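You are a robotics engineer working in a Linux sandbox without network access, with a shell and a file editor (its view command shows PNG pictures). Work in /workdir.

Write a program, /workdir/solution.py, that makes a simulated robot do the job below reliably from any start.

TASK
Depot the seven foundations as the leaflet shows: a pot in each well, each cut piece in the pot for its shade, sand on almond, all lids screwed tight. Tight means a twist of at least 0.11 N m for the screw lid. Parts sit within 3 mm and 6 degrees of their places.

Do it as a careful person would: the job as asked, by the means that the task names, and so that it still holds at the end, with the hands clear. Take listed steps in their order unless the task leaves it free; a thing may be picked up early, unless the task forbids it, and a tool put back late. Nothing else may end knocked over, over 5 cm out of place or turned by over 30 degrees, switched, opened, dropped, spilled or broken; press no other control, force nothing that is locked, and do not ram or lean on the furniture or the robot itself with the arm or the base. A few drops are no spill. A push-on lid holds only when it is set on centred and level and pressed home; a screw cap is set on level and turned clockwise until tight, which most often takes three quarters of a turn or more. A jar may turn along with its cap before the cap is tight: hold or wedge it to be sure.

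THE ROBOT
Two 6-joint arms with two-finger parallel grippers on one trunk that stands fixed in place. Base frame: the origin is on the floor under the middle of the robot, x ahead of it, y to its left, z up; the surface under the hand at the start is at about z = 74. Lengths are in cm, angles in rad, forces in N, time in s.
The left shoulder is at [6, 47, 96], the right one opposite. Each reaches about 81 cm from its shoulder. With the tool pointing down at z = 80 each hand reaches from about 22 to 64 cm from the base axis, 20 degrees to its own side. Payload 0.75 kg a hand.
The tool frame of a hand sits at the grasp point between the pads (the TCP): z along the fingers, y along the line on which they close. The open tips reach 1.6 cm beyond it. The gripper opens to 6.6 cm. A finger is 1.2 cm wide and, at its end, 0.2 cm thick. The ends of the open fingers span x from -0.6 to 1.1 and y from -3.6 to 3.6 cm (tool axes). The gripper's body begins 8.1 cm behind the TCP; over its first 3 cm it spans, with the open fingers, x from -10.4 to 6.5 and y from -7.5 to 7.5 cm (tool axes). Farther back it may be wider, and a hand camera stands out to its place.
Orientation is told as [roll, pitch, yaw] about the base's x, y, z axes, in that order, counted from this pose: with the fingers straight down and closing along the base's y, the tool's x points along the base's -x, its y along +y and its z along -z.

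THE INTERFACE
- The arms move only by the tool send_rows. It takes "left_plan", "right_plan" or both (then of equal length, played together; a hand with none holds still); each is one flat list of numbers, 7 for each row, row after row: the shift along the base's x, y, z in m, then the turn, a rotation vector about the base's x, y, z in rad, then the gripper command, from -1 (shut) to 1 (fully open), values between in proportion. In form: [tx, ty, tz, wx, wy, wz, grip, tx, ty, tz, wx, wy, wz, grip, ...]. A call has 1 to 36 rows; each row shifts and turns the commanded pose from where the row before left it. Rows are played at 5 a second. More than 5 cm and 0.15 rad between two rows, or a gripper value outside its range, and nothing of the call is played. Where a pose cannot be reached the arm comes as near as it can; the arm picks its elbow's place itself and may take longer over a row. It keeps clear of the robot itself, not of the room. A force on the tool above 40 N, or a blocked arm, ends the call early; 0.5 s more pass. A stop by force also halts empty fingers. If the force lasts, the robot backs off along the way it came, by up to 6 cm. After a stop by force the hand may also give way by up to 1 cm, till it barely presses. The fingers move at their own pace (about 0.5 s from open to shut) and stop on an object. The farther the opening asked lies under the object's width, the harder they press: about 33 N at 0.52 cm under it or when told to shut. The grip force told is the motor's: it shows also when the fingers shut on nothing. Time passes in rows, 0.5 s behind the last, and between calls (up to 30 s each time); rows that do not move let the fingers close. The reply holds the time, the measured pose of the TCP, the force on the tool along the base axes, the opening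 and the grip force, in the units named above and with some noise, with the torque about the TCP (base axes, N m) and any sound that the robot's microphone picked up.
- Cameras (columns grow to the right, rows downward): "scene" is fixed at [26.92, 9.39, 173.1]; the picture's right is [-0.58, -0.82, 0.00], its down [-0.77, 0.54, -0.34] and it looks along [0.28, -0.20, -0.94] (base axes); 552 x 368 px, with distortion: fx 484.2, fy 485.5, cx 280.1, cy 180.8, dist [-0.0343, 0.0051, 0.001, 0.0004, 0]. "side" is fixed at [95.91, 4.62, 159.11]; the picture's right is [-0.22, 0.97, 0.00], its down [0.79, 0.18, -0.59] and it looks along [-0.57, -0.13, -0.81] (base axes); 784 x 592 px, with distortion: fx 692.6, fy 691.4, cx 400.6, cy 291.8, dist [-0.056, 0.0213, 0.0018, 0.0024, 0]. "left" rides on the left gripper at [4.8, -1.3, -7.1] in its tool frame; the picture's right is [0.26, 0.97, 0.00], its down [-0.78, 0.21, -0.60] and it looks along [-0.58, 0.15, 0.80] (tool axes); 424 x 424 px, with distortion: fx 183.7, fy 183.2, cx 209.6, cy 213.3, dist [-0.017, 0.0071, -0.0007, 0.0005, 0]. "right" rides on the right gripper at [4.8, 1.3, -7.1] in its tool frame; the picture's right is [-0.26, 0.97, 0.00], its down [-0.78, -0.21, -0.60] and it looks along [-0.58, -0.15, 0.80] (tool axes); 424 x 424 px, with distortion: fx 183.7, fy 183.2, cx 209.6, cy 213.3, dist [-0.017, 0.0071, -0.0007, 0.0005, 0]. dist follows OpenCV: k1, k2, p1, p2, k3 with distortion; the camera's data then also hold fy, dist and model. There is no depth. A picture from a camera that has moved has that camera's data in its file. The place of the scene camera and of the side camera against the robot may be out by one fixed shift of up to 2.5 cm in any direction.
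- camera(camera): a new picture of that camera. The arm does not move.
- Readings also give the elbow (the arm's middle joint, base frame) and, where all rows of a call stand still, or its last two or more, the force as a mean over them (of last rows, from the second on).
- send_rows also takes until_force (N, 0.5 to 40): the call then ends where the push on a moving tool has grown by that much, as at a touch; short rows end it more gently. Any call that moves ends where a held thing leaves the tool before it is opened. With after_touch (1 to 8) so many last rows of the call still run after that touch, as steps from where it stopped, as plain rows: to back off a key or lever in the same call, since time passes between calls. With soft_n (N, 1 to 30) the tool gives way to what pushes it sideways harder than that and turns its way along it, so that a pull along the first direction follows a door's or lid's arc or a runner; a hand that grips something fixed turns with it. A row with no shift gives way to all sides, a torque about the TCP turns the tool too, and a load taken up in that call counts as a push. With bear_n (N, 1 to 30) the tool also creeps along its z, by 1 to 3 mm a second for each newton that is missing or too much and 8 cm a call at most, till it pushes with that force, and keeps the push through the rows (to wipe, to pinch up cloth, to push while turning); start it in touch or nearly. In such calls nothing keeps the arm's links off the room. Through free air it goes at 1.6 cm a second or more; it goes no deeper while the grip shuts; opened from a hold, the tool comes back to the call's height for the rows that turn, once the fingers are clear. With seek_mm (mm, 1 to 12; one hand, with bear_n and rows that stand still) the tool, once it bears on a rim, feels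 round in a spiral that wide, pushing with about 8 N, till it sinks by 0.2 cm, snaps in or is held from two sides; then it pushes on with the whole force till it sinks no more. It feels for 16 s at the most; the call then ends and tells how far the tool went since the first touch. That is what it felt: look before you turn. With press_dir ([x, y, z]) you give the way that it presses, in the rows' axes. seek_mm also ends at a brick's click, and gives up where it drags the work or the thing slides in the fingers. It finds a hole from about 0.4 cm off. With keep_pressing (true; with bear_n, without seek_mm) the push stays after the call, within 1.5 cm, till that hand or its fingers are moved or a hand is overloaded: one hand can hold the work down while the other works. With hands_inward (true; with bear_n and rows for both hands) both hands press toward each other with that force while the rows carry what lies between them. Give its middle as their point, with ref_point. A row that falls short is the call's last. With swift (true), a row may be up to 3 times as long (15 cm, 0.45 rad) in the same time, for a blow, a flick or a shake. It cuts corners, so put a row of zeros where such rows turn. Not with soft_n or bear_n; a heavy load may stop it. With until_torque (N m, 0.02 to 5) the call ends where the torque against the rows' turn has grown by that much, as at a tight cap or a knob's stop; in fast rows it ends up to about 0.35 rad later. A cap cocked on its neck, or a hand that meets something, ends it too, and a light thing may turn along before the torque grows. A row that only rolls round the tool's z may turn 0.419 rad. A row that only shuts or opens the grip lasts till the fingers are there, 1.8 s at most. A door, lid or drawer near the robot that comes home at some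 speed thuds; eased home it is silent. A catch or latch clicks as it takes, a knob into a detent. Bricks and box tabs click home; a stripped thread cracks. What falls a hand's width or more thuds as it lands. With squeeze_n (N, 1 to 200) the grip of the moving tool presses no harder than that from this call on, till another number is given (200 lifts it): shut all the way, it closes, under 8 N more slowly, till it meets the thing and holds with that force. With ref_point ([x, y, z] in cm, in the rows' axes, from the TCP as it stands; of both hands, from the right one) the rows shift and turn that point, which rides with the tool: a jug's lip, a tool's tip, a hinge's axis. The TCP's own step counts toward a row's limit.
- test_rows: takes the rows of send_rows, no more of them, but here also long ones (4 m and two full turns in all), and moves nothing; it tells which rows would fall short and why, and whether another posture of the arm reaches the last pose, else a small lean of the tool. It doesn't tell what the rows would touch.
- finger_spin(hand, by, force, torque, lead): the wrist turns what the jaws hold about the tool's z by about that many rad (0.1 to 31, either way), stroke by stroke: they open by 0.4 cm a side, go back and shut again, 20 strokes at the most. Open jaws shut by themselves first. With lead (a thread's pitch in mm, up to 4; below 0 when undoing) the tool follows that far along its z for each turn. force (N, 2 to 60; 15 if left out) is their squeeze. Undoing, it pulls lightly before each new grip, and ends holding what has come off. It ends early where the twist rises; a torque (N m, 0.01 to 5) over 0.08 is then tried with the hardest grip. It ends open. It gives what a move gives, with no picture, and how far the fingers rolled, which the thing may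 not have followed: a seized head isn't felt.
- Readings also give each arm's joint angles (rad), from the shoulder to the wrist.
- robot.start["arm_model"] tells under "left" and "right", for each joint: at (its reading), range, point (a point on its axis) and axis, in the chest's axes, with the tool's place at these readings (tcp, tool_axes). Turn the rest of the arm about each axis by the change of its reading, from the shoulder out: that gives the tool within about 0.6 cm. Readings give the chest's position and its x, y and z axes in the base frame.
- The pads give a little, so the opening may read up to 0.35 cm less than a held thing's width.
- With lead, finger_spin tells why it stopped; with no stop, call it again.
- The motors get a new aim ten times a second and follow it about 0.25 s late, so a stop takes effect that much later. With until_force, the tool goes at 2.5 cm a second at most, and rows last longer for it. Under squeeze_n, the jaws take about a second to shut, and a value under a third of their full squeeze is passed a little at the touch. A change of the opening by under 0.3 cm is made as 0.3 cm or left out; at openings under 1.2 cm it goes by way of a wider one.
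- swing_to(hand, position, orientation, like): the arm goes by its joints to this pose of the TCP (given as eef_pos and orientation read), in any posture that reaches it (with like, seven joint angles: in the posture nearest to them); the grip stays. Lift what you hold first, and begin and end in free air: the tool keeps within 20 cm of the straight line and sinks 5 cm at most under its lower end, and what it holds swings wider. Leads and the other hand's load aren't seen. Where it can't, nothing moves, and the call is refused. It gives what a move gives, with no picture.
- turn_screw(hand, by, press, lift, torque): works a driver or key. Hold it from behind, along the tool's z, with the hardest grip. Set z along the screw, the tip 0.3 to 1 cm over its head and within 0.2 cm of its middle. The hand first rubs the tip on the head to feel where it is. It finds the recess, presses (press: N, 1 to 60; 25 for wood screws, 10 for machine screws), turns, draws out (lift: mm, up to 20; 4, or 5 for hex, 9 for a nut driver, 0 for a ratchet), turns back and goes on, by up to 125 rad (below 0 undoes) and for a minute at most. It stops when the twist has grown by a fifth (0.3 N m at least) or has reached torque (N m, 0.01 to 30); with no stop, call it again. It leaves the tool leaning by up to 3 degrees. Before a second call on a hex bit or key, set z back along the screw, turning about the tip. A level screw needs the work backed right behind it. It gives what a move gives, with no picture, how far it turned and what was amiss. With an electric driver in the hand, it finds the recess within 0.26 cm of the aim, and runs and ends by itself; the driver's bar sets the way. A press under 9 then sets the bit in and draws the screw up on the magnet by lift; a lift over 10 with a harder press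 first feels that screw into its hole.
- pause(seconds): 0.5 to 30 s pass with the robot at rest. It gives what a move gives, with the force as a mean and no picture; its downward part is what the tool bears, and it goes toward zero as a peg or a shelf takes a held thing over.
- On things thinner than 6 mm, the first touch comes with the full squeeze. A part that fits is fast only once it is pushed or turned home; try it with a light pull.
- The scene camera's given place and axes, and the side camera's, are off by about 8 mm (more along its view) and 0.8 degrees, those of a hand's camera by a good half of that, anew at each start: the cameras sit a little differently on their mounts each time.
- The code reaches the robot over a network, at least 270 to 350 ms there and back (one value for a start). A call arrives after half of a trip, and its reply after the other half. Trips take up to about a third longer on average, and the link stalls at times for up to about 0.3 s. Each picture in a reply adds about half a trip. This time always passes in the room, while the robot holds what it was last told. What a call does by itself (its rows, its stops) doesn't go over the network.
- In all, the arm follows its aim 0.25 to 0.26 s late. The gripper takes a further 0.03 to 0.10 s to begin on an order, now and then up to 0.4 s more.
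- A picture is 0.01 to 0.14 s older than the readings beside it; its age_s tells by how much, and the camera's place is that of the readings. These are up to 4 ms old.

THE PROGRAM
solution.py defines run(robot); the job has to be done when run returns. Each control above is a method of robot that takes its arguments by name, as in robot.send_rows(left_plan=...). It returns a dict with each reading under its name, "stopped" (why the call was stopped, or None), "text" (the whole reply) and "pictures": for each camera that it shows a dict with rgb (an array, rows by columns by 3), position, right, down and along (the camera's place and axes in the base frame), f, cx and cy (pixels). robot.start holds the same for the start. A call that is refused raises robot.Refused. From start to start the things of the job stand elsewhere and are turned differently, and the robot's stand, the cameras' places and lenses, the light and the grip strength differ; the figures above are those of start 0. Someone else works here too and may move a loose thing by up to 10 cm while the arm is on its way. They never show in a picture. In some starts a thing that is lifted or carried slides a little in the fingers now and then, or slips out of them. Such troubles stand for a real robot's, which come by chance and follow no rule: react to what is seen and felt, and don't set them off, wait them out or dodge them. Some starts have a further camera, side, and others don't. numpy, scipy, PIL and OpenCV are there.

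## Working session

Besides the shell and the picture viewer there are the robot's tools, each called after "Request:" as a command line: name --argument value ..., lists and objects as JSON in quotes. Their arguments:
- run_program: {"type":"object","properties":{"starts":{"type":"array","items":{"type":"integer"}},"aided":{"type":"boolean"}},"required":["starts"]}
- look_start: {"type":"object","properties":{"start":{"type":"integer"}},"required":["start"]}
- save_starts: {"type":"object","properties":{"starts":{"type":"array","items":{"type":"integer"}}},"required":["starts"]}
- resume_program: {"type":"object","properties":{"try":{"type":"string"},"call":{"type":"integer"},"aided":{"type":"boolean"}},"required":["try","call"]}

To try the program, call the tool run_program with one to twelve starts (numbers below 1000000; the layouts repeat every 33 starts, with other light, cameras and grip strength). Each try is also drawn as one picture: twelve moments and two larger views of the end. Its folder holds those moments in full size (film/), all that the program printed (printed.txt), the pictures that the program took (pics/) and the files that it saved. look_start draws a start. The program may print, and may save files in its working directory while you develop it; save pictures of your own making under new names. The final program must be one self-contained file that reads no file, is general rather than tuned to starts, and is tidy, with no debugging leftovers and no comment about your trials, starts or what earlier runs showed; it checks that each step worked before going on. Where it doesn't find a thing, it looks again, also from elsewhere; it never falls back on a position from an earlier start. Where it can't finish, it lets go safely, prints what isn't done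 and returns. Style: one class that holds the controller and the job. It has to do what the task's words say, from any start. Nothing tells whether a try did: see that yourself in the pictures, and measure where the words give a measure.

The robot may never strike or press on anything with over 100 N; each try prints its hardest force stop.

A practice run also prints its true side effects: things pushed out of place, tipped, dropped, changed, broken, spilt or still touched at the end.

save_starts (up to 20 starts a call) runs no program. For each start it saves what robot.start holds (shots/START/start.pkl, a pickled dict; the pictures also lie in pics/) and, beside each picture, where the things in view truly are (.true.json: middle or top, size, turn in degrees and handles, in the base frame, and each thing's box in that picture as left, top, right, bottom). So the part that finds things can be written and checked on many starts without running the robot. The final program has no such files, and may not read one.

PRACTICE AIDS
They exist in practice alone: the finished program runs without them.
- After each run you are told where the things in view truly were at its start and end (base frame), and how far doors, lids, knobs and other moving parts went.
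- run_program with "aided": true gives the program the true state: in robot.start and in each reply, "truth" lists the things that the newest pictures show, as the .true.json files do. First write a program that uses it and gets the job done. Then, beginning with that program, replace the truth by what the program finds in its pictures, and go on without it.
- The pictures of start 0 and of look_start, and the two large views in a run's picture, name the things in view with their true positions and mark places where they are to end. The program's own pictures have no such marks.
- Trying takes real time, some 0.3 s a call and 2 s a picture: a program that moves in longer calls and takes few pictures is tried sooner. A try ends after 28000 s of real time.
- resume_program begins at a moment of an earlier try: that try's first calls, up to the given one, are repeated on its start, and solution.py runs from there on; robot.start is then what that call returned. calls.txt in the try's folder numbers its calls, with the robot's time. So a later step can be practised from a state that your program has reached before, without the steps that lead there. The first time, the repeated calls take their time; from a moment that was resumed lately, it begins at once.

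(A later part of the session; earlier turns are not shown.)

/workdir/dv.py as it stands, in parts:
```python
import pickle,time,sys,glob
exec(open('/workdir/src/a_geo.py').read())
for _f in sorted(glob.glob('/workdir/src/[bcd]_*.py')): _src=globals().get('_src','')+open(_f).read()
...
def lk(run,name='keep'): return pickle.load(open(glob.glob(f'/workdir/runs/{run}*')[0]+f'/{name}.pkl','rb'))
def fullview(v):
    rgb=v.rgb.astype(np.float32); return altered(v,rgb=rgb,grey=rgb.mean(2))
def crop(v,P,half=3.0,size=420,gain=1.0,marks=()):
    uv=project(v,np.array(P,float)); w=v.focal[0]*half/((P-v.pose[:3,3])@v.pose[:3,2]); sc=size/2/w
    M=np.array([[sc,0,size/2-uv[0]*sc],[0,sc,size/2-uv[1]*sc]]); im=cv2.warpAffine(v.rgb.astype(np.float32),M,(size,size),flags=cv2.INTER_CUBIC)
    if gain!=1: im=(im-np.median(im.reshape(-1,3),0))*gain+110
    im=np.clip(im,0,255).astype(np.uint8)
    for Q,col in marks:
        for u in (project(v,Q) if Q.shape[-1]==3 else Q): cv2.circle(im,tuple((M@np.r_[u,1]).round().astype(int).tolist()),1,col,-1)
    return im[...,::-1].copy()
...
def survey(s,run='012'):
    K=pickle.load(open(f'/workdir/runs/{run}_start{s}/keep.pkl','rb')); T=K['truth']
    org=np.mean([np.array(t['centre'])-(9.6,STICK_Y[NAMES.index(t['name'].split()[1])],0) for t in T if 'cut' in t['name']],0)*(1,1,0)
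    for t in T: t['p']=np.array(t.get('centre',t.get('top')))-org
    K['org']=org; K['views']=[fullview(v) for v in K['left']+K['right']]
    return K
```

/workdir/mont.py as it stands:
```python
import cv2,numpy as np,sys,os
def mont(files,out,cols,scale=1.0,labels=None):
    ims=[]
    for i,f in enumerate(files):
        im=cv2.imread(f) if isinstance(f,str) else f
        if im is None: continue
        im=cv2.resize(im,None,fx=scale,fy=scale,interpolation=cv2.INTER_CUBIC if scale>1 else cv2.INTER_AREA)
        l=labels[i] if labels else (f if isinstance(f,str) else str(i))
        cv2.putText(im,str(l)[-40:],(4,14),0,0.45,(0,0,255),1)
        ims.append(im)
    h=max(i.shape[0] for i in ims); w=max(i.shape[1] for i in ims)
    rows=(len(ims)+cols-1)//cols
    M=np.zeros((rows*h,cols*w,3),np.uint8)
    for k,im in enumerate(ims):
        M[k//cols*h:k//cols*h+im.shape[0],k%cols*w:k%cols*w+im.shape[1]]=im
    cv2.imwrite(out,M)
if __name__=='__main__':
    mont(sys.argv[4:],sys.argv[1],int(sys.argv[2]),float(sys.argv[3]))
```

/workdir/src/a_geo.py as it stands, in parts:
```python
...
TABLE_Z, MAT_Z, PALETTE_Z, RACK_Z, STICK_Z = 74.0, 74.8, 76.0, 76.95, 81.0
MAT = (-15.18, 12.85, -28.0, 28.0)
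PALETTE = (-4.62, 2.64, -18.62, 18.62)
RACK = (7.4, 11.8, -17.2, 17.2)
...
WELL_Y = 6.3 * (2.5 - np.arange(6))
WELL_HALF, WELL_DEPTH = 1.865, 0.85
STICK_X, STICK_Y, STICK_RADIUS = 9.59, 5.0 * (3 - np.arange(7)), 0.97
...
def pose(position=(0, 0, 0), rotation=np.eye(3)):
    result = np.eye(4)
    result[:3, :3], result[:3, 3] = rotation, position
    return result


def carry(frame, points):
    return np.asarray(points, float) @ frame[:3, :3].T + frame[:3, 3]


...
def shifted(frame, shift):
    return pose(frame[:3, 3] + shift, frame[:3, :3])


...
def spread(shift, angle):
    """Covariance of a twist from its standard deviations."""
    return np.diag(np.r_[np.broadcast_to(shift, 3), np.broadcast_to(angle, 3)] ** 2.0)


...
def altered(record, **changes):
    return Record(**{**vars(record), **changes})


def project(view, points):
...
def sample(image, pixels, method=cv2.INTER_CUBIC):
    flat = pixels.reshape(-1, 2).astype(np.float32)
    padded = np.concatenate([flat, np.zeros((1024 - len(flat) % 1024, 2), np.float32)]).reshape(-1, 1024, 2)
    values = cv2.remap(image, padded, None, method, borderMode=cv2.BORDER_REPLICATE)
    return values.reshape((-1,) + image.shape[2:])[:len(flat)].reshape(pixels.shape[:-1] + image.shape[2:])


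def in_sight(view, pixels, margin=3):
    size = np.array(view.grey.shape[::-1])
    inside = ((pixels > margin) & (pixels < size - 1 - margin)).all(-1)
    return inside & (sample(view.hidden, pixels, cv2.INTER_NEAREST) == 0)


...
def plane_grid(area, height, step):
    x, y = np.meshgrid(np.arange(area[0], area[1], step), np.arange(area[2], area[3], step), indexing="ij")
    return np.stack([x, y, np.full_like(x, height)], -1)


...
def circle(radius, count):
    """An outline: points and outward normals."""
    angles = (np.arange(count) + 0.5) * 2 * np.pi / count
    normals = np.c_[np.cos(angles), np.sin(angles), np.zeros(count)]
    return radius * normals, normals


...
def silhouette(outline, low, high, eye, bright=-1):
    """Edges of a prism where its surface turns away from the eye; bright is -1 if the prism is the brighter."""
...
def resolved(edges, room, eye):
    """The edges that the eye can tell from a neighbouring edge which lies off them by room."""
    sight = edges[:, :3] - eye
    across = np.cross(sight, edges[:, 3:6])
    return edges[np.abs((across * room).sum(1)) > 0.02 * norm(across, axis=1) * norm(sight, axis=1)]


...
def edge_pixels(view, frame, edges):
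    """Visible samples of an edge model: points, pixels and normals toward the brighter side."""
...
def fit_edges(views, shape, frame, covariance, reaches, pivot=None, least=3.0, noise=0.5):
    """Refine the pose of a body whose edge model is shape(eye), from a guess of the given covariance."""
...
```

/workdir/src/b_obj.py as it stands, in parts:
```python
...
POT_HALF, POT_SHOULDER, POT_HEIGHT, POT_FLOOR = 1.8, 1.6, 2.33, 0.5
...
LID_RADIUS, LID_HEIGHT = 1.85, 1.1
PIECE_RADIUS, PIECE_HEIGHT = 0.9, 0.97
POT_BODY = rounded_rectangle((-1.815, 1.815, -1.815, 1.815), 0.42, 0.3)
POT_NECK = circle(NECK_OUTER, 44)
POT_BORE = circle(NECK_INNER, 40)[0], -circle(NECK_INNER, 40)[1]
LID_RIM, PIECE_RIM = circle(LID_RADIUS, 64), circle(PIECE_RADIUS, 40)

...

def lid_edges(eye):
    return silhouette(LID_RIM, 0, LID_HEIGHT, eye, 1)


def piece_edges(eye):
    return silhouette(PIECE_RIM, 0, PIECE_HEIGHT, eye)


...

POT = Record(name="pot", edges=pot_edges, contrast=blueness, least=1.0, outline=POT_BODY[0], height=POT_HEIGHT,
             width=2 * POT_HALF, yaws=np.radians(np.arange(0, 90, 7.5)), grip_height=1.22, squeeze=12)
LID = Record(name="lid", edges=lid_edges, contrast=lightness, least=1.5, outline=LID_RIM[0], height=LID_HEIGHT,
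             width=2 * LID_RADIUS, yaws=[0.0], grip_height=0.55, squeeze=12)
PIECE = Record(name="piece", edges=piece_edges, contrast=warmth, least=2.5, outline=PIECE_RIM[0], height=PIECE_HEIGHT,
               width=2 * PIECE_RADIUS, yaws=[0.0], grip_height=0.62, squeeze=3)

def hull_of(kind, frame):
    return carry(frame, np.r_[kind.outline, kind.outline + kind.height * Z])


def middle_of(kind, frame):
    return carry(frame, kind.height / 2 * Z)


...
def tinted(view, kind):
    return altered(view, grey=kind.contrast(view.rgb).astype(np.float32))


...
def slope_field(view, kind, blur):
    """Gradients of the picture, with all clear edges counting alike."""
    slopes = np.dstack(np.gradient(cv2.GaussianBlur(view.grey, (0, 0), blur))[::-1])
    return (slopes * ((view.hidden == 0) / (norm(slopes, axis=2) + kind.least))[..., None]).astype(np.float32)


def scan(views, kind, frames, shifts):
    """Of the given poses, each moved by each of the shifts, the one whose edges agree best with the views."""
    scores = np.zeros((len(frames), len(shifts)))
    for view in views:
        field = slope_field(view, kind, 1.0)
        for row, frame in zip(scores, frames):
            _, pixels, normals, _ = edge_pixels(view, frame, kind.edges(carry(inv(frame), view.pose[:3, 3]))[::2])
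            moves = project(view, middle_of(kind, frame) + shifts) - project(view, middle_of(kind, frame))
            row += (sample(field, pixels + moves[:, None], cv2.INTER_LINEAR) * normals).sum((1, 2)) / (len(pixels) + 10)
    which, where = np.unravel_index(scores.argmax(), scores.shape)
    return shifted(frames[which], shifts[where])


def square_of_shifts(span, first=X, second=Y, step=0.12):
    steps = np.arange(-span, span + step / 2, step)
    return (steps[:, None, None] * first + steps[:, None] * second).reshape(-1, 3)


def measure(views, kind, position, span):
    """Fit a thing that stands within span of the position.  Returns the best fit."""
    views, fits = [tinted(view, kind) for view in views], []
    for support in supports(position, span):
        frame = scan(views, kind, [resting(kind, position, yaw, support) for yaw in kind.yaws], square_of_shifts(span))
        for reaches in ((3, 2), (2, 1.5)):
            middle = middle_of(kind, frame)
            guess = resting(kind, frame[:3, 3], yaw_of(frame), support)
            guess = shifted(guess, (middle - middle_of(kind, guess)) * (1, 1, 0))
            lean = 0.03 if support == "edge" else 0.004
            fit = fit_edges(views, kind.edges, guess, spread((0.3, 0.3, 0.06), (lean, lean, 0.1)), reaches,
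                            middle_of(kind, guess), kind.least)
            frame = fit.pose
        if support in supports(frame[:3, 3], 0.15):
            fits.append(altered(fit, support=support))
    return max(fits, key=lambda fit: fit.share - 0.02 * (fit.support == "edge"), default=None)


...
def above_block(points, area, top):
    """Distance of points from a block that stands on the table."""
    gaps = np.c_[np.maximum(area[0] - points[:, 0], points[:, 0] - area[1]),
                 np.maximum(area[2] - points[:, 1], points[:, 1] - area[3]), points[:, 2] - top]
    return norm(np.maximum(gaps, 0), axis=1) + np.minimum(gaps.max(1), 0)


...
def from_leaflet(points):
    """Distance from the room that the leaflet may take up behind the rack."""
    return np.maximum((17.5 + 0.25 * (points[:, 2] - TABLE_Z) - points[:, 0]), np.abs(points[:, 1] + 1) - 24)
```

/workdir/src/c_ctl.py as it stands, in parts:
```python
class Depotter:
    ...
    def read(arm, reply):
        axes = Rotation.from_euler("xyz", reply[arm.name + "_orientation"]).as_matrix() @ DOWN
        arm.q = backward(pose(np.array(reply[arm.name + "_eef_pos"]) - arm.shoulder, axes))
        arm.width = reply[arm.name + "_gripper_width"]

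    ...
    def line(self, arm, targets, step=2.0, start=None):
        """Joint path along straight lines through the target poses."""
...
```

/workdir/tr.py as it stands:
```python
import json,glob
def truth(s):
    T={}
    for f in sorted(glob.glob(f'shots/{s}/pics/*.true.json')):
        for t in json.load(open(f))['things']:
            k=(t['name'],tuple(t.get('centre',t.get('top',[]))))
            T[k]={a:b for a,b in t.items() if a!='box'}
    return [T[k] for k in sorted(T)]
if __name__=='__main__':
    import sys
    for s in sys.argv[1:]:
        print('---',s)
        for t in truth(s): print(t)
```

View /workdir/v/a.png

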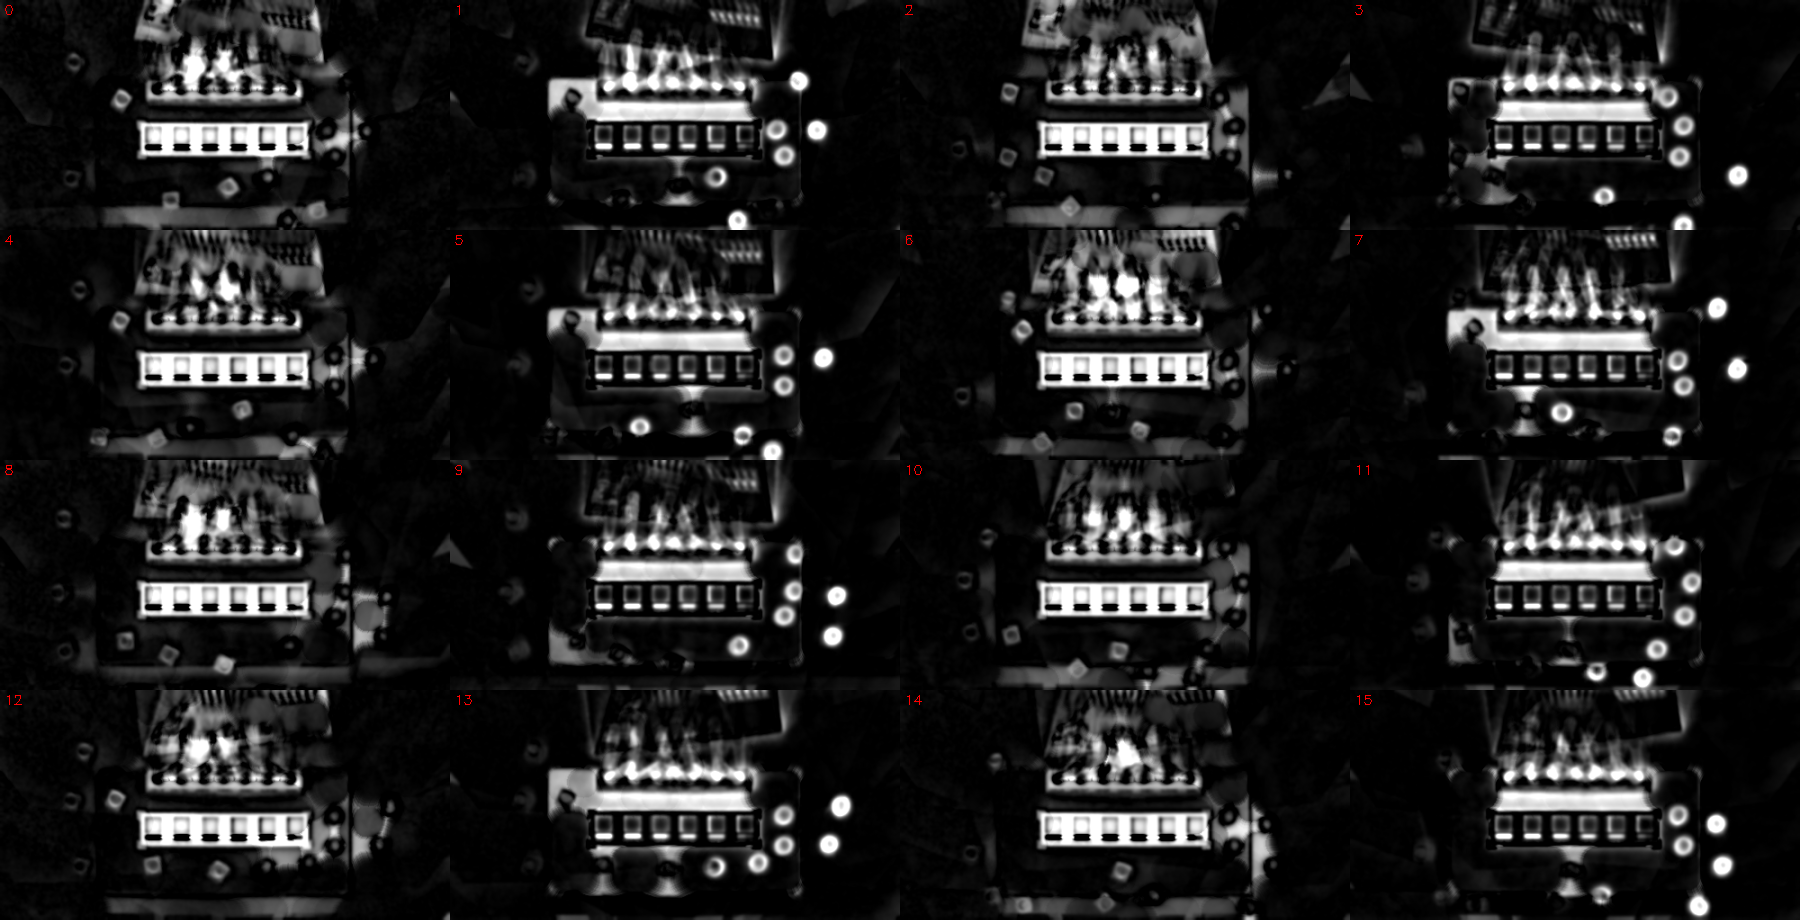

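```bash
cd /workdir && cat > t27.py <<'E'
from dv import *
WORK_AREA=(-23.0,30.0,-50.0,50.0)
def view_weight(view, points):
    sight = points - view.pose[:3, 3]
    seen = in_sight(view, project(view, points)) & (sight @ view.pose[:3, 2] > 1)
    return seen * sight[..., 2] ** 4 / norm(sight, axis=-1) ** 6
def blobs(views, kind, rings, step=0.15):
    best=None
    for z in (TABLE_Z,MAT_Z):
        grid = plane_grid(WORK_AREA, z + 0.9*kind.height, step)
        tot=0;W=1e-15
        for v in views:
            w=view_weight(v,grid)
            tone=cv2.GaussianBlur(sample(kind.contrast(v.rgb).astype(np.float32),project(v,grid),cv2.INTER_LINEAR),(0,0),1.0)
            g=np.dstack(np.gradient(tone)); g/= (norm(g,axis=2)+kind.least*0.7)[...,None]
            tot=tot+g*w[...,None]; W=W+w
        g=(tot/W[...,None]).astype(np.float32)
        off=np.dstack(np.mgrid[-18:19,-18:19])*step; r=norm(off,axis=2)+1e-9
        ker=sum(a*np.exp(-0.5*((r-rad)/sd)**2)/(rad*sd) for rad,sd,a in rings)[...,None]*off/r[...,None]*step**2/15.75
        sc=sum(cv2.filter2D(g[...,k],-1,ker[...,k].astype(np.float32)) for k in (0,1))
        best=sc if best is None else np.maximum(best,sc)
    pts=grid.reshape(-1,3)*(1,1,0)+74*Z
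    free=(np.min([above_block(pts,PALETTE,99),above_block(pts,RACK,99),from_leaflet(pts)+3],0)>0.4*kind.width).reshape(W.shape)&(W>1e-5)
    score=best*free
    peaks=(score==cv2.dilate(score,np.ones((27,27))))&(score>0.02)
    order=np.argsort(-score[peaks])
    return grid[peaks][order],score[peaks][order],score
o=[]
for s in (34,40,51,55,62,76,87,94):
    K=survey(s); print('==',s)
    for kind,rings in ((POT,((1.6,0.15,-0.5),(2.0,0.25,-0.3),(1.15,0.15,0.4))),(LID,((1.85,0.15,1),))):
        t0=time.time(); P,S,hat=blobs(K['views'],kind,rings); o.append(np.dstack([np.clip(hat*500,0,255).astype(np.uint8)[::-1,::-1]]*3)); line=''
        TT=np.array([t['p'] for t in K['truth'] if kind.name in t['name']]); t1=time.time()
        for p,sc in list(zip(P,S))[:9]:
            vs=sorted(K['views'],key=lambda v:-view_weight(v,p[None])[0])[:3]
            f=measure(vs,kind,p,0.6)
            if f is None: line+=f' | {sc:.2f} none'; continue
            m=middle_of(kind,f.pose); e=TT-m; e=e[np.argmin(norm(e,axis=1))]
            line+=f' | {sc:.2f} {f.support[0]} {f.share:.2f}'+(f' ({norm(e[:2])*10:.1f},{e[2]*10:.1f})' if norm(e)<2 else "")
        print(kind.name,round(t1-t0,1),line)
mont(o,'v/a.png',4,0.7)
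E
python t27.py
```

```text
== 34
pot 2.4  | 0.81 m 0.87 (1.4,0.2) | 0.76 m 0.81 (0.3,-0.1) | 0.72 m 0.77 (0.4,-0.7) | 0.69 t 0.59 (1.4,-0.2) | 0.67 t 0.56 (0.9,-0.4) | 0.64 e 0.66 (0.5,-1.1) | 0.27 t 0.42 | 0.26 t 0.35 | 0.24 t 0.46
lid 2.5  | 0.82 t 0.72 | 0.82 e 0.69 (0.6,-2.8) | 0.79 t 0.54 | 0.68 m 0.63 (0.5,-0.6) | 0.65 m 0.63 | 0.64 m 0.67 (0.3,-0.3) | 0.46 m 0.38 | 0.45 t 0.40 | 0.43 m 0.35
== 40
pot 2.5  | 0.79 m 0.84 (0.2,-0.3) | 0.78 m 0.86 (0.8,-0.3) | 0.70 m 0.87 (0.2,-0.7) | 0.68 t 0.46 (2.5,-0.4) | 0.66 e 0.63 (0.4,-0.6) | 0.50 e 0.45 (4.2,2.0) | 0.24 m 0.19 | 0.24 t 0.25 | 0.22 t 0.29
lid 2.4  | 0.79 t 0.59 | 0.74 m 0.54 | 0.74 t 0.49 | 0.72 m 0.67 (1.0,-0.7) | 0.67 m 0.59 (1.4,-1.0) | 0.54 m 0.48 (2.5,-0.2) | 0.46 t 0.38 | 0.41 m 0.25 | 0.41 t 0.19
== 51
pot 2.1  | 0.79 m 0.74 (1.1,0.5) | 0.69 m 0.70 (0.4,-0.7) | 0.68 t 0.52 (1.7,0.9) | 0.67 e 0.57 (0.4,-0.8) | 0.66 t 0.55 (2.0,0.3) | 0.45 e 0.39 (1.2,1.1) | 0.29 m 0.32 | 0.26 t 0.28 | 0.24 t 0.27
lid 2.0  | 0.85 t 0.65 | 0.79 t 0.52 | 0.74 m 0.69 (1.3,0.0) | 0.73 m 0.55 | 0.70 e 0.64 (1.5,-0.3) | 0.64 m 0.55 (0.7,-0.9) | 0.62 m 0.26 | 0.44 t 0.22 | 0.43 m 0.17
== 55
pot 2.1  | 0.80 m 0.81 (0.9,0.4) | 0.79 m 0.87 (1.8,0.4) | 0.71 m 0.84 (0.3,-0.3) | 0.69 t 0.67 (1.0,0.8) | 0.69 e 0.77 (0.3,-0.7) | 0.39 e 0.59 (2.7,1.2) | 0.29 t 0.36 | 0.23 t 0.29 | 0.23 t 0.34
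lid 2.1  | 0.79 t 0.88 | 0.75 e 0.89 | 0.74 t 0.95 (1.9,0.7) | 0.69 m 0.59 (0.8,-0.8) | 0.61 m 0.67 (1.6,0.0) | 0.58 m 0.64 | 0.44 m 0.28 | 0.43 m 0.27 | 0.43 t 0.47
== 62
pot 2.0  | 0.76 m 0.70 (0.6,-0.1) | 0.70 m 0.82 (0.8,-0.3) | 0.66 t 0.56 (2.8,0.1) | 0.63 t 0.46 (2.9,0.8) | 0.61 e 0.68 (0.5,-0.2) | 0.61 t 0.48 (1.4,-1.1) | 0.25 t 0.38 | 0.22 t 0.20 | 0.22 t 0.33
lid 2.0  | 0.89 t 0.77 | 0.85 t 0.59 (0.4,0.3) | 0.73 m 0.65 | 0.71 m 0.60 | 0.71 m 0.62 (1.0,-0.0) | 0.67 m 0.58 (0.3,-1.0) | 0.50 t 0.39 | 0.49 m 0.12 | 0.46 t 0.35
== 76
pot 2.1  | 0.79 m 0.76 (0.4,-1.1) | 0.77 m 0.81 (0.2,-0.7) | 0.71 t 0.54 (1.1,-0.4) | 0.69 e 0.62 (0.2,-0.8) | 0.69 t 0.52 (0.7,-0.8) | 0.60 e 0.52 (3.2,1.3) | 0.23 t 0.15 | 0.22 m 0.22 | 0.22 t 0.20
lid 2.0  | 0.81 t 0.47 | 0.73 t 0.44 | 0.73 m 0.73 | 0.68 m 0.64 (0.8,-0.0) | 0.66 m 0.41 (3.0,-0.4) | 0.66 m 0.60 (0.9,-0.1) | 0.47 t 0.40 | 0.47 t 0.12 | 0.45 m 0.21
== 87
pot 2.0  | 0.81 m 0.86 (0.3,-0.3) | 0.80 m 0.86 (1.2,0.6) | 0.79 m 0.79 (0.2,-0.8) | 0.70 t 0.61 (2.3,0.9) | 0.68 t 0.56 (1.4,0.4) | 0.66 t 0.52 (1.4,-0.3) | 0.28 m 0.28 | 0.25 t 0.26 | 0.24 e 0.29
lid 1.9  | 0.85 t 0.64 (1.8,-0.6) | 0.73 m 0.56 (1.6,-0.4) | 0.72 t 0.69 | 0.68 m 0.43 | 0.66 m 0.60 | 0.62 m 0.55 (1.3,-0.9) | 0.44 m 0.30 | 0.44 m 0.26 | 0.42 t 0.27
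== 94
pot 2.0  | 0.78 m 0.79 (0.2,-0.5) | 0.69 t 0.47 (1.1,0.2) | 0.65 e 0.65 (0.3,0.0) | 0.61 t 0.54 (0.8,-0.7) | 0.54 e 0.46 (3.5,1.0) | 0.40 e 0.53 (3.7,0.9) | 0.27 m 0.13 | 0.25 e 0.18 | 0.23 t 0.30
lid 2.0  | 0.86 t 0.56 | 0.85 t 0.49 | 0.83 t 0.47 (2.5,-1.0) | 0.68 e 0.57 | 0.68 m 0.38 (0.2,-0.6) | 0.62 m 0.36 (1.1,-0.5) | 0.44 t 0.35 | 0.42 m 0.27 | 0.42 m 0.25
```

```bash
cd /workdir && cat > t28.py <<'E'
from dv import *
K=lk('009'); o=[]
for name,t,v,tool in K['close']:
    if 'pot' in t['name']: continue
    v=fullview(v); P=np.array(t['centre'])-K['org']+(0.1,0,0); kind=LID if 'lid' in t['name'] else PIECE
    if kind is LID: f=measure([v],kind,P,0.6)
    else: f=fit_edges([tinted(v,kind)],kind.edges,pose((P[0],P[1],STICK_Z)),spread((.15,.15,.05),.003),(3,2,1.5),least=kind.least)
    print(name,t['name'],f.matched,round(f.share,2),middle_of(kind,f.pose)-P)
    E=kind.edges(carry(inv(f.pose),v.pose[:3,3]))
    o.append(crop(v,middle_of(kind,f.pose),2.9 if kind is LID else 2.2,330,2.0 if kind is LID else 1.3,[(carry(f.pose,E[::3,:3]),(255,0,0))]))
mont(o,'v/a.png',5)
E
python t28.py
```

```text
left cut cocoa piece 29 0.63 [ 0.1  -0.09 -0.12]
left cut cocoa piece 36 0.78 [ 0.05 -0.15 -0.14]
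left cut cocoa piece 32 0.7 [ 0.1  -0.08 -0.14]
right screw lid 36 0.51 [0.07 0.04 0.02]
right screw lid 34 0.49 [ 0.01 -0.01  0.05]
right screw lid 18 0.26 [0.04 0.12 0.03]
right screw lid 38 0.54 [0.14 0.12 0.04]
right screw lid 32 0.46 [0.15 0.01 0.05]
right screw lid 44 0.63 [ 0.12  0.02 -0.  ]
right screw lid 40 0.57 [ 0.16 -0.04  0.01]
right screw lid 42 0.6 [0.03 0.03 0.02]
right screw lid 37 0.53 [ 0.03  0.15 -0.  ]
right cut honey piece 26 0.57 [ 0.1  -0.01  0.  ]
right cut honey piece 38 0.83 [-0.02  0.07  0.  ]
right cut honey piece 32 0.7 [ 0.03  0.01 -0.01]
```

View /workdir/v/a.png

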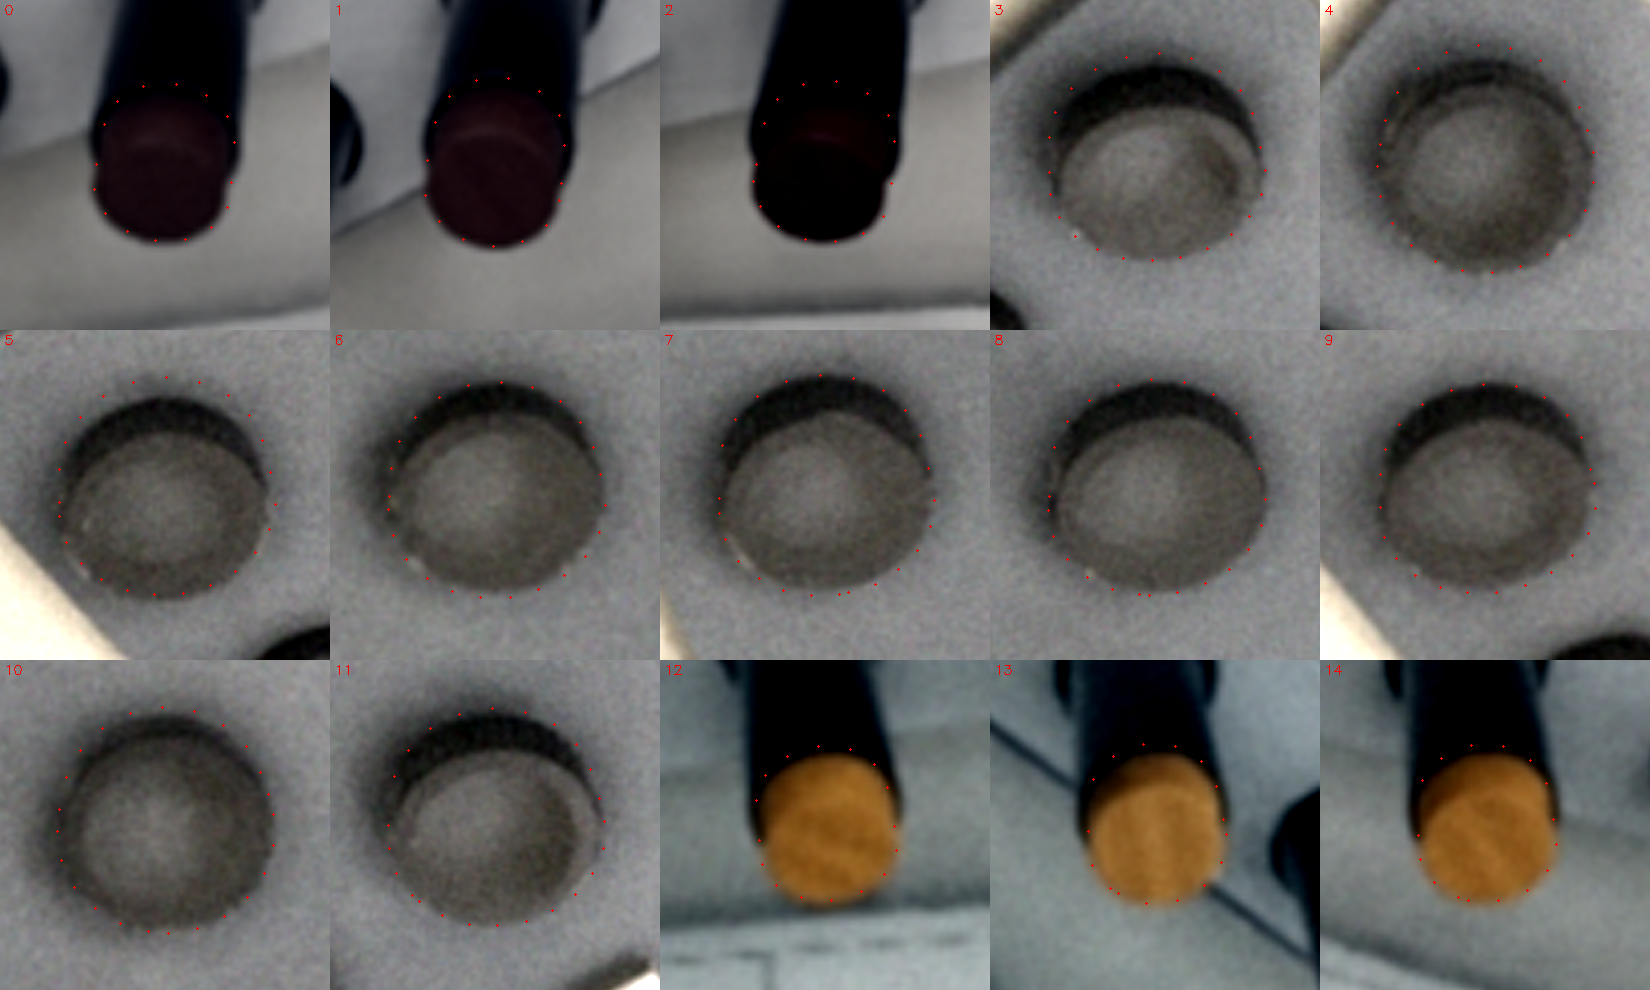

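```bash
cd /workdir && cat > t29.py <<'E'
from dv import *
# lid model variants on survey + close-up data
def mk(R,lo,hi,inner):
    rim=circle(R,64)
    def edges(eye):
        E=silhouette(rim,lo,hi,eye,1)
        if inner:
            p,n=circle(R-0.03,64); f=((eye-p)*n).sum(1)>0
            I=np.c_[p+hi*Z,np.cross(Z,n),-n+Z][f]
            E=np.r_[E,resolved(I,np.tile(0.7*Z,(len(I),1)),eye)]
        return E
    return edges
K=lk('009'); D=[]
for name,t,v,tool in K['close']:
    if 'lid' in t['name']: D.append(([fullview(v)],np.array(t['centre'])-K['org']+(0.1,0,0),'close'))
for s in (34,40,51,55,62,76,87,94):
    K=survey(s)
    for t in K['truth']:
        if 'lid' in t['name'] and not t['tilt']:
            vs=sorted(K['views'],key=lambda v:norm(v.pose[:3,3]-t['p']) if in_sight(v,project(v,t['p'][None]))[0] else 1e9)[:2]
            D.append((vs,t['p'],'far'))
for cname,c,least in (('light',lightness,1.5),('blue',blueness,1.5),('blue',blueness,1.0),('b2',lambda rgb:rgb@np.float32([-0.6,0.2,1.4]),1.5)):
  for R,lo,hi,inner in ((1.85,0,1.1,0),(1.8,0.05,1.05,0),(1.8,0.05,1.05,1),(1.76,0.05,1.05,1),(1.83,0.1,1.0,1)):
    k=altered(LID,edges=mk(R,lo,hi,inner),contrast=c,least=least); out={'close':[],'far':[]}
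    for vs,P,tag in D:
        f=measure(vs,k,P+(0.2,-0.1,0),0.6); out[tag].append([f.share,norm((middle_of(k,f.pose)-P)[:2])])
    print(cname,least,R,lo,hi,inner,*[(t,np.mean(o,0),np.min(o,0)[0].round(2),np.max(o,0)[1].round(2)) for t,o in out.items()])
E
python t29.py | sed 's/np.float64//g; s/array//g'
```

```text
light 1.5 1.85 0 1.1 0 ('close', ([0.51, 0.16]), (0.41), (0.33)) ('far', ([0.59, 0.13]), (0.43), (0.26))
light 1.5 1.8 0.05 1.05 0 ('close', ([0.75, 0.13]), (0.66), (0.26)) ('far', ([0.76, 0.12]), (0.48), (0.33))
light 1.5 1.8 0.05 1.05 1 ('close', ([0.75, 0.14]), (0.66), (0.27)) ('far', ([0.76, 0.12]), (0.48), (0.33))
light 1.5 1.76 0.05 1.05 1 ('close', ([0.69, 0.11]), (0.59), (0.21)) ('far', ([0.69, 0.14]), (0.29), (0.25))
light 1.5 1.83 0.1 1.0 1 ('close', ([0.68, 0.13]), (0.61), (0.25)) ('far', ([0.73, 0.11]), (0.47), (0.3))
blue 1.5 1.85 0 1.1 0 ('close', ([0.53, 0.15]), (0.46), (0.33)) ('far', ([0.6 , 0.12]), (0.47), (0.27))
blue 1.5 1.8 0.05 1.05 0 ('close', ([0.73, 0.13]), (0.63), (0.25)) ('far', ([0.76, 0.12]), (0.53), (0.32))
blue 1.5 1.8 0.05 1.05 1 ('close', ([0.71, 0.13]), (0.56), (0.25)) ('far', ([0.76, 0.12]), (0.49), (0.32))
blue 1.5 1.76 0.05 1.05 1 ('close', ([0.66, 0.1 ]), (0.6), (0.2)) ('far', ([0.68, 0.13]), (0.3), (0.31))
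blue 1.5 1.83 0.1 1.0 1 ('close', ([0.66, 0.14]), (0.55), (0.26)) ('far', ([0.75, 0.11]), (0.55), (0.31))
blue 1.0 1.85 0 1.1 0 ('close', ([0.53, 0.15]), (0.46), (0.33)) ('far', ([0.6 , 0.12]), (0.45), (0.27))
blue 1.0 1.8 0.05 1.05 0 ('close', ([0.74, 0.13]), (0.63), (0.25)) ('far', ([0.76, 0.12]), (0.53), (0.32))
blue 1.0 1.8 0.05 1.05 1 ('close', ([0.71, 0.13]), (0.56), (0.25)) ('far', ([0.76, 0.12]), (0.49), (0.32))
blue 1.0 1.76 0.05 1.05 1 ('close', ([0.67, 0.1 ]), (0.6), (0.2)) ('far', ([0.68, 0.13]), (0.3), (0.31))
blue 1.0 1.83 0.1 1.0 1 ('close', ([0.66, 0.16]), (0.51), (0.28)) ('far', ([0.75, 0.11]), (0.54), (0.31))
b2 1.5 1.85 0 1.1 0 ('close', ([0.51, 0.16]), (0.41), (0.32)) ('far', ([0.59, 0.12]), (0.39), (0.26))
b2 1.5 1.8 0.05 1.05 0 ('close', ([0.75, 0.12]), (0.6), (0.27)) ('far', ([0.77, 0.12]), (0.5), (0.32))
b2 1.5 1.8 0.05 1.05 1 ('close', ([0.72, 0.14]), (0.62), (0.27)) ('far', ([0.76, 0.12]), (0.5), (0.32))
b2 1.5 1.76 0.05 1.05 1 ('close', ([0.68, 0.11]), (0.58), (0.2)) ('far', ([0.68, 0.14]), (0.29), (0.24))
b2 1.5 1.83 0.1 1.0 1 ('close', ([0.67, 0.13]), (0.49), (0.26)) ('far', ([0.74, 0.11]), (0.45), (0.31))
```

```bash
cd /workdir && python - <<'E'
import re
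p='src/a_geo.py'; s=open(p).read()
s=s.replace("WELL_HALF, WELL_DEPTH = 1.865, 0.85","WELL_HALF, WELL_DEPTH = 1.865, 0.8")
s=s.replace("MAT = (-15.18","WORK_AREA = (-23.0, 30.0, -50.0, 50.0)\nMAT = (-15.18")
open(p,'w').write(s)
p='src/b_obj.py'; s=open(p).read()
s=s.replace("LID_RIM, PIECE_RIM = circle(LID_RADIUS, 64), circle(PIECE_RADIUS, 40)","LID_RIM, PIECE_RIM = circle(LID_RADIUS - 0.05, 64), circle(PIECE_RADIUS - 0.02, 40)")
s=s.replace("return silhouette(LID_RIM, 0, LID_HEIGHT, eye, 1)","return silhouette(LID_RIM, 0.05, LID_HEIGHT - 0.05, eye, 1)")
s=s.replace("return silhouette(PIECE_RIM, 0, PIECE_HEIGHT, eye)","return silhouette(PIECE_RIM, 0.07, PIECE_HEIGHT, eye)")
s=s.replace('''def lid_edges(eye):''','''def neck_edges(eye):
    return np.concatenate([silhouette(POT_NECK, 1.75, POT_HEIGHT, eye), silhouette(POT_BORE, 1.66, POT_HEIGHT, eye)])


def lid_edges(eye):''')
a=s.index('POT = Record('); b=s.index('def hull_of')
s=s[:a]+'''# A kind of thing: how it looks (rings are radius, softness and weight of its round edges from above)
# and how it is gripped (turns are the hand's possible yaws about it).
ANY_TURN = np.radians(np.arange(-180, 180, 15))
POT = Record(name="pot", outline=POT_BODY[0], height=POT_HEIGHT, width=2 * POT_HALF,
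             edges=pot_edges, contrast=blueness, least=1.0, yaws=np.radians(np.arange(0, 90, 7.5)),
             rings=((1.6, 0.15, -0.5), (2.0, 0.25, -0.3), (1.15, 0.15, 0.4)),
             turns=np.radians([0, 90, 180, 270]), grip_height=1.22, squeeze=12)
LID = Record(name="lid", outline=LID_RIM[0], height=LID_HEIGHT, width=2 * LID_RADIUS,
             edges=lid_edges, contrast=lightness, least=1.5, yaws=[0.0], rings=((1.82, 0.15, 1.0),),
             turns=ANY_TURN, grip_height=0.6, squeeze=12)
PIECE = Record(name="piece", outline=PIECE_RIM[0], height=PIECE_HEIGHT, width=2 * PIECE_RADIUS,
               edges=piece_edges, contrast=warmth, least=2.5, yaws=[0.0], rings=((0.9, 0.15, -1.0),),
               turns=ANY_TURN, grip_height=0.6, squeeze=3)


'''+s[b:]
a=s.index('def scan('); b=s.index('def square_of_shifts')
s=s[:a]+'''def agreement(views, kind, frames, shifts=np.zeros((1, 3))):
    """How well the thing's edges agree with the views, from -1 to 1, for each pose moved by each shift."""
    scores, counts = np.zeros((len(frames), len(shifts))), np.full((len(frames), 1), 5.0)
    for view in views:
        field = slope_field(view, kind, 1.0)
        for score, count, frame in zip(scores, counts, frames):
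            _, pixels, normals, _ = edge_pixels(view, frame, kind.edges(carry(inv(frame), view.pose[:3, 3]))[::2])
            moves = project(view, middle_of(kind, frame) + shifts) - project(view, middle_of(kind, frame))
            score += (sample(field, pixels + moves[:, None], cv2.INTER_LINEAR) * normals).sum((1, 2))
            count += len(pixels)
    return scores / counts


def scan(views, kind, frames, shifts):
    """Of the given poses, each moved by each of the shifts, the one that agrees best with the views."""
    scores = agreement(views, kind, frames, shifts)
    which, where = np.unravel_index(scores.argmax(), scores.shape)
    return shifted(frames[which], shifts[where])


'''+s[b:]
s=s.replace('''            fits.append(altered(fit, support=support))
    return max(fits, key=lambda fit: fit.share - 0.02 * (fit.support == "edge"), default=None)
''','''            fits.append(altered(fit, support=support, score=agreement(views, kind, [frame])[0, 0]))
    return max(fits, key=lambda fit: fit.score + fit.share - 0.03 * (fit.support == "edge"),
               default=Record(pose=pose(position), score=0.0, share=0.0))


def view_weight(view, points):
    """How much a view counts at these points: the nearer and steeper it is, the more."""
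    sight = points - view.pose[:3, 3]
    seen = in_sight(view, project(view, points)) & (sight @ view.pose[:3, 2] > 1)
    return seen * sight[..., 2] ** 4 / norm(sight, axis=-1) ** 6


def ring_votes(views, kind, grid, step):
    """For each point of a level grid, how clearly the thing's round edges lie about it."""
    slopes, weights = 0, 1e-15
    for view in views:
        tone = sample(kind.contrast(view.rgb).astype(np.float32), project(view, grid), cv2.INTER_LINEAR)
        slope, weight = np.dstack(np.gradient(cv2.GaussianBlur(tone, (0, 0), 1.0))), view_weight(view, grid)
        slopes = slopes + slope * (weight / (norm(slope, axis=2) + 0.7 * kind.least))[..., None]
        weights = weights + weight
    offsets = np.dstack(np.mgrid[-18:19, -18:19]) * step
    distance = norm(offsets, axis=2) + 1e-9
    profile = sum(gain * np.exp(-0.5 * ((distance - radius) / soft) ** 2) / (radius * soft) for radius, soft, gain in kind.rings)
    kernels = offsets * (profile / distance)[..., None] * step ** 2 / (2 * np.pi) ** 1.5
    return sum(cv2.filter2D(slopes[..., axis] / weights, -1, kernels[..., axis]) for axis in (0, 1))


def detect(views, kind, step=0.15):
    """Fits of all that looks like this kind of thing on the table and the mat, the clearest first."""
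    grids = [plane_grid(WORK_AREA, support + 0.9 * kind.height, step) for support in (TABLE_Z, MAT_Z)]
    votes = np.max([ring_votes(views, kind, grid, step) for grid in grids], 0)
    spots = plane_grid(WORK_AREA, TABLE_Z, step).reshape(-1, 3)
    gaps = np.min([above_block(spots, PALETTE, 99), above_block(spots, RACK, 99), from_leaflet(spots) + 3], 0)
    votes *= gaps.reshape(votes.shape) > 0.4 * kind.width
    peaks = (votes == cv2.dilate(votes, np.ones((27, 27)))) & (votes > 0.2)
    fits = []
    for vote, spot in sorted(zip(votes[peaks], grids[0][peaks]), key=lambda peak: -peak[0])[:14]:
        nearest = sorted(views, key=lambda view: -view_weight(view, spot[None])[0])[:3]
        fits.append(altered(measure(nearest, kind, spot, 0.7), vote=vote))
    return sorted(fits, key=lambda fit: -fit.score - fit.vote)
''')
open(p,'w').write(s)
E
cat > t27.py <<'E'
from dv import *
for s in (34,40,51,55,62,76,87,94):
    K=survey(s)
    for kind in (POT,LID):
        F=detect(K['views'],kind); TT=np.array([t['p'] for t in K['truth'] if kind.name in t['name']]); line=''
        for f in F[:9]:
            e=TT-middle_of(kind,f.pose); e=e[np.argmin(norm(e,axis=1))]
            line+=f' | {f.vote:.2f} {f.score:.2f} {f.share:.2f}'+(f' ({norm(e[:2])*10:.0f})' if norm(e)<2 else "")
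        print(s,kind.name,line.replace('0.','.'))
E
python t27.py
```

```text
34 pot  | .81 .87 .87 (1) | .76 .82 .81 (0) | .72 .77 .78 (0) | .64 .64 .67 (0) | .69 .48 .60 (1) | .67 .49 .57 (1) | .26 .20 .38 | .23 .19 .43 | .23 .17 .32
34 lid  | .79 .88 .87 | .80 .83 .83 (1) | .76 .82 .82 | .59 .74 .88 (0) | .64 .68 .85 (1) | .61 .60 .72 | .46 .53 .32 | .43 .40 .28 | .42 .41 .26
40 pot  | .78 .86 .87 (1) | .79 .82 .84 (0) | .70 .84 .86 (0) | .66 .67 .61 (0) | .68 .37 .51 (2) | .50 .32 .45 (4) | .21 .22 .25 | .22 .19 .19 | .24 .16 .17
40 lid  | .75 .87 .71 | .69 .85 .69 | .72 .67 .53 | .68 .67 .81 (2) | .62 .72 .85 (2) | .50 .50 .59 (2) | .41 .39 .17 | .41 .38 .24 | .46 .32 .37
51 pot  | .79 .81 .74 (1) | .69 .73 .70 (0) | .67 .65 .54 (0) | .66 .53 .55 (2) | .68 .49 .52 (2) | .45 .35 .39 (1) | .29 .18 .32 | .24 .22 .30 | .26 .15 .28
51 lid  | .83 .88 .84 | .76 .87 .74 | .71 .79 .73 | .67 .77 .67 (1) | .71 .67 .67 (2) | .59 .70 .79 (2) | .62 .57 .27 | .41 .51 .26 | .43 .41 .17
55 pot  | .79 .86 .86 (2) | .80 .84 .81 (1) | .71 .72 .77 (0) | .69 .70 .68 (0) | .69 .44 .57 (1) | .39 .55 .58 (3) | .29 .21 .41 | .22 .21 .30 | .23 .14 .29
55 lid  | .78 .90 .92 | .71 .90 .96 (1) | .72 .82 .90 | .65 .70 .80 (1) | .53 .75 .77 | .55 .56 .71 (2) | .43 .53 .26 | .44 .40 .30 | .42 .42 .23
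62 pot  | .76 .80 .70 (1) | .70 .81 .82 (1) | .61 .69 .69 (1) | .66 .44 .57 (3) | .61 .40 .49 (1) | .63 .33 .44 (3) | .25 .17 .39 | .21 .21 .22 | .22 .20 .21
62 lid  | .86 .89 .91 | .82 .89 .85 (1) | .70 .79 .82 | .68 .79 .86 (0) | .68 .71 .83 | .63 .64 .72 (1) | .50 .46 .50 | .49 .45 .12 | .44 .44 .27
76 pot  | .77 .84 .82 (0) | .79 .82 .77 (0) | .69 .71 .58 (0) | .60 .58 .53 (3) | .69 .48 .51 (1) | .71 .45 .56 (1) | .22 .22 .21 | .21 .20 .24 | .23 .16 .15
76 lid  | .79 .86 .79 | .69 .72 .72 | .62 .73 .82 (0) | .69 .63 .35 | .64 .66 .71 (0) | .62 .59 .72 (0) | .47 .40 .33 | .45 .41 .22 | .41 .41 .30
87 pot  | .80 .86 .86 (1) | .81 .84 .86 (0) | .79 .82 .79 (0) | .70 .56 .61 (2) | .68 .57 .58 (2) | .66 .43 .49 (1) | .28 .22 .28 | .24 .19 .30 | .21 .16 .38
87 lid  | .82 .88 .85 (2) | .66 .88 .86 | .70 .67 .64 (2) | .58 .71 .70 (1) | .63 .61 .48 | .63 .60 .63 | .45 .54 .30 | .44 .45 .37 | .42 .39 .29
94 pot  | .78 .82 .76 (0) | .65 .69 .66 (0) | .61 .49 .56 (1) | .69 .32 .49 (1) | .40 .56 .56 (3) | .54 .28 .47 (4) | .25 .22 .20 | .22 .19 .18 | .22 .18 .23
94 lid  | .82 .87 .64 | .84 .85 .70 | .80 .85 .55 (3) | .65 .66 .68 | .65 .62 .58 (3) | .57 .67 .70 (3) | .42 .56 .27 | .44 .41 .34 | .42 .39 .26
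```

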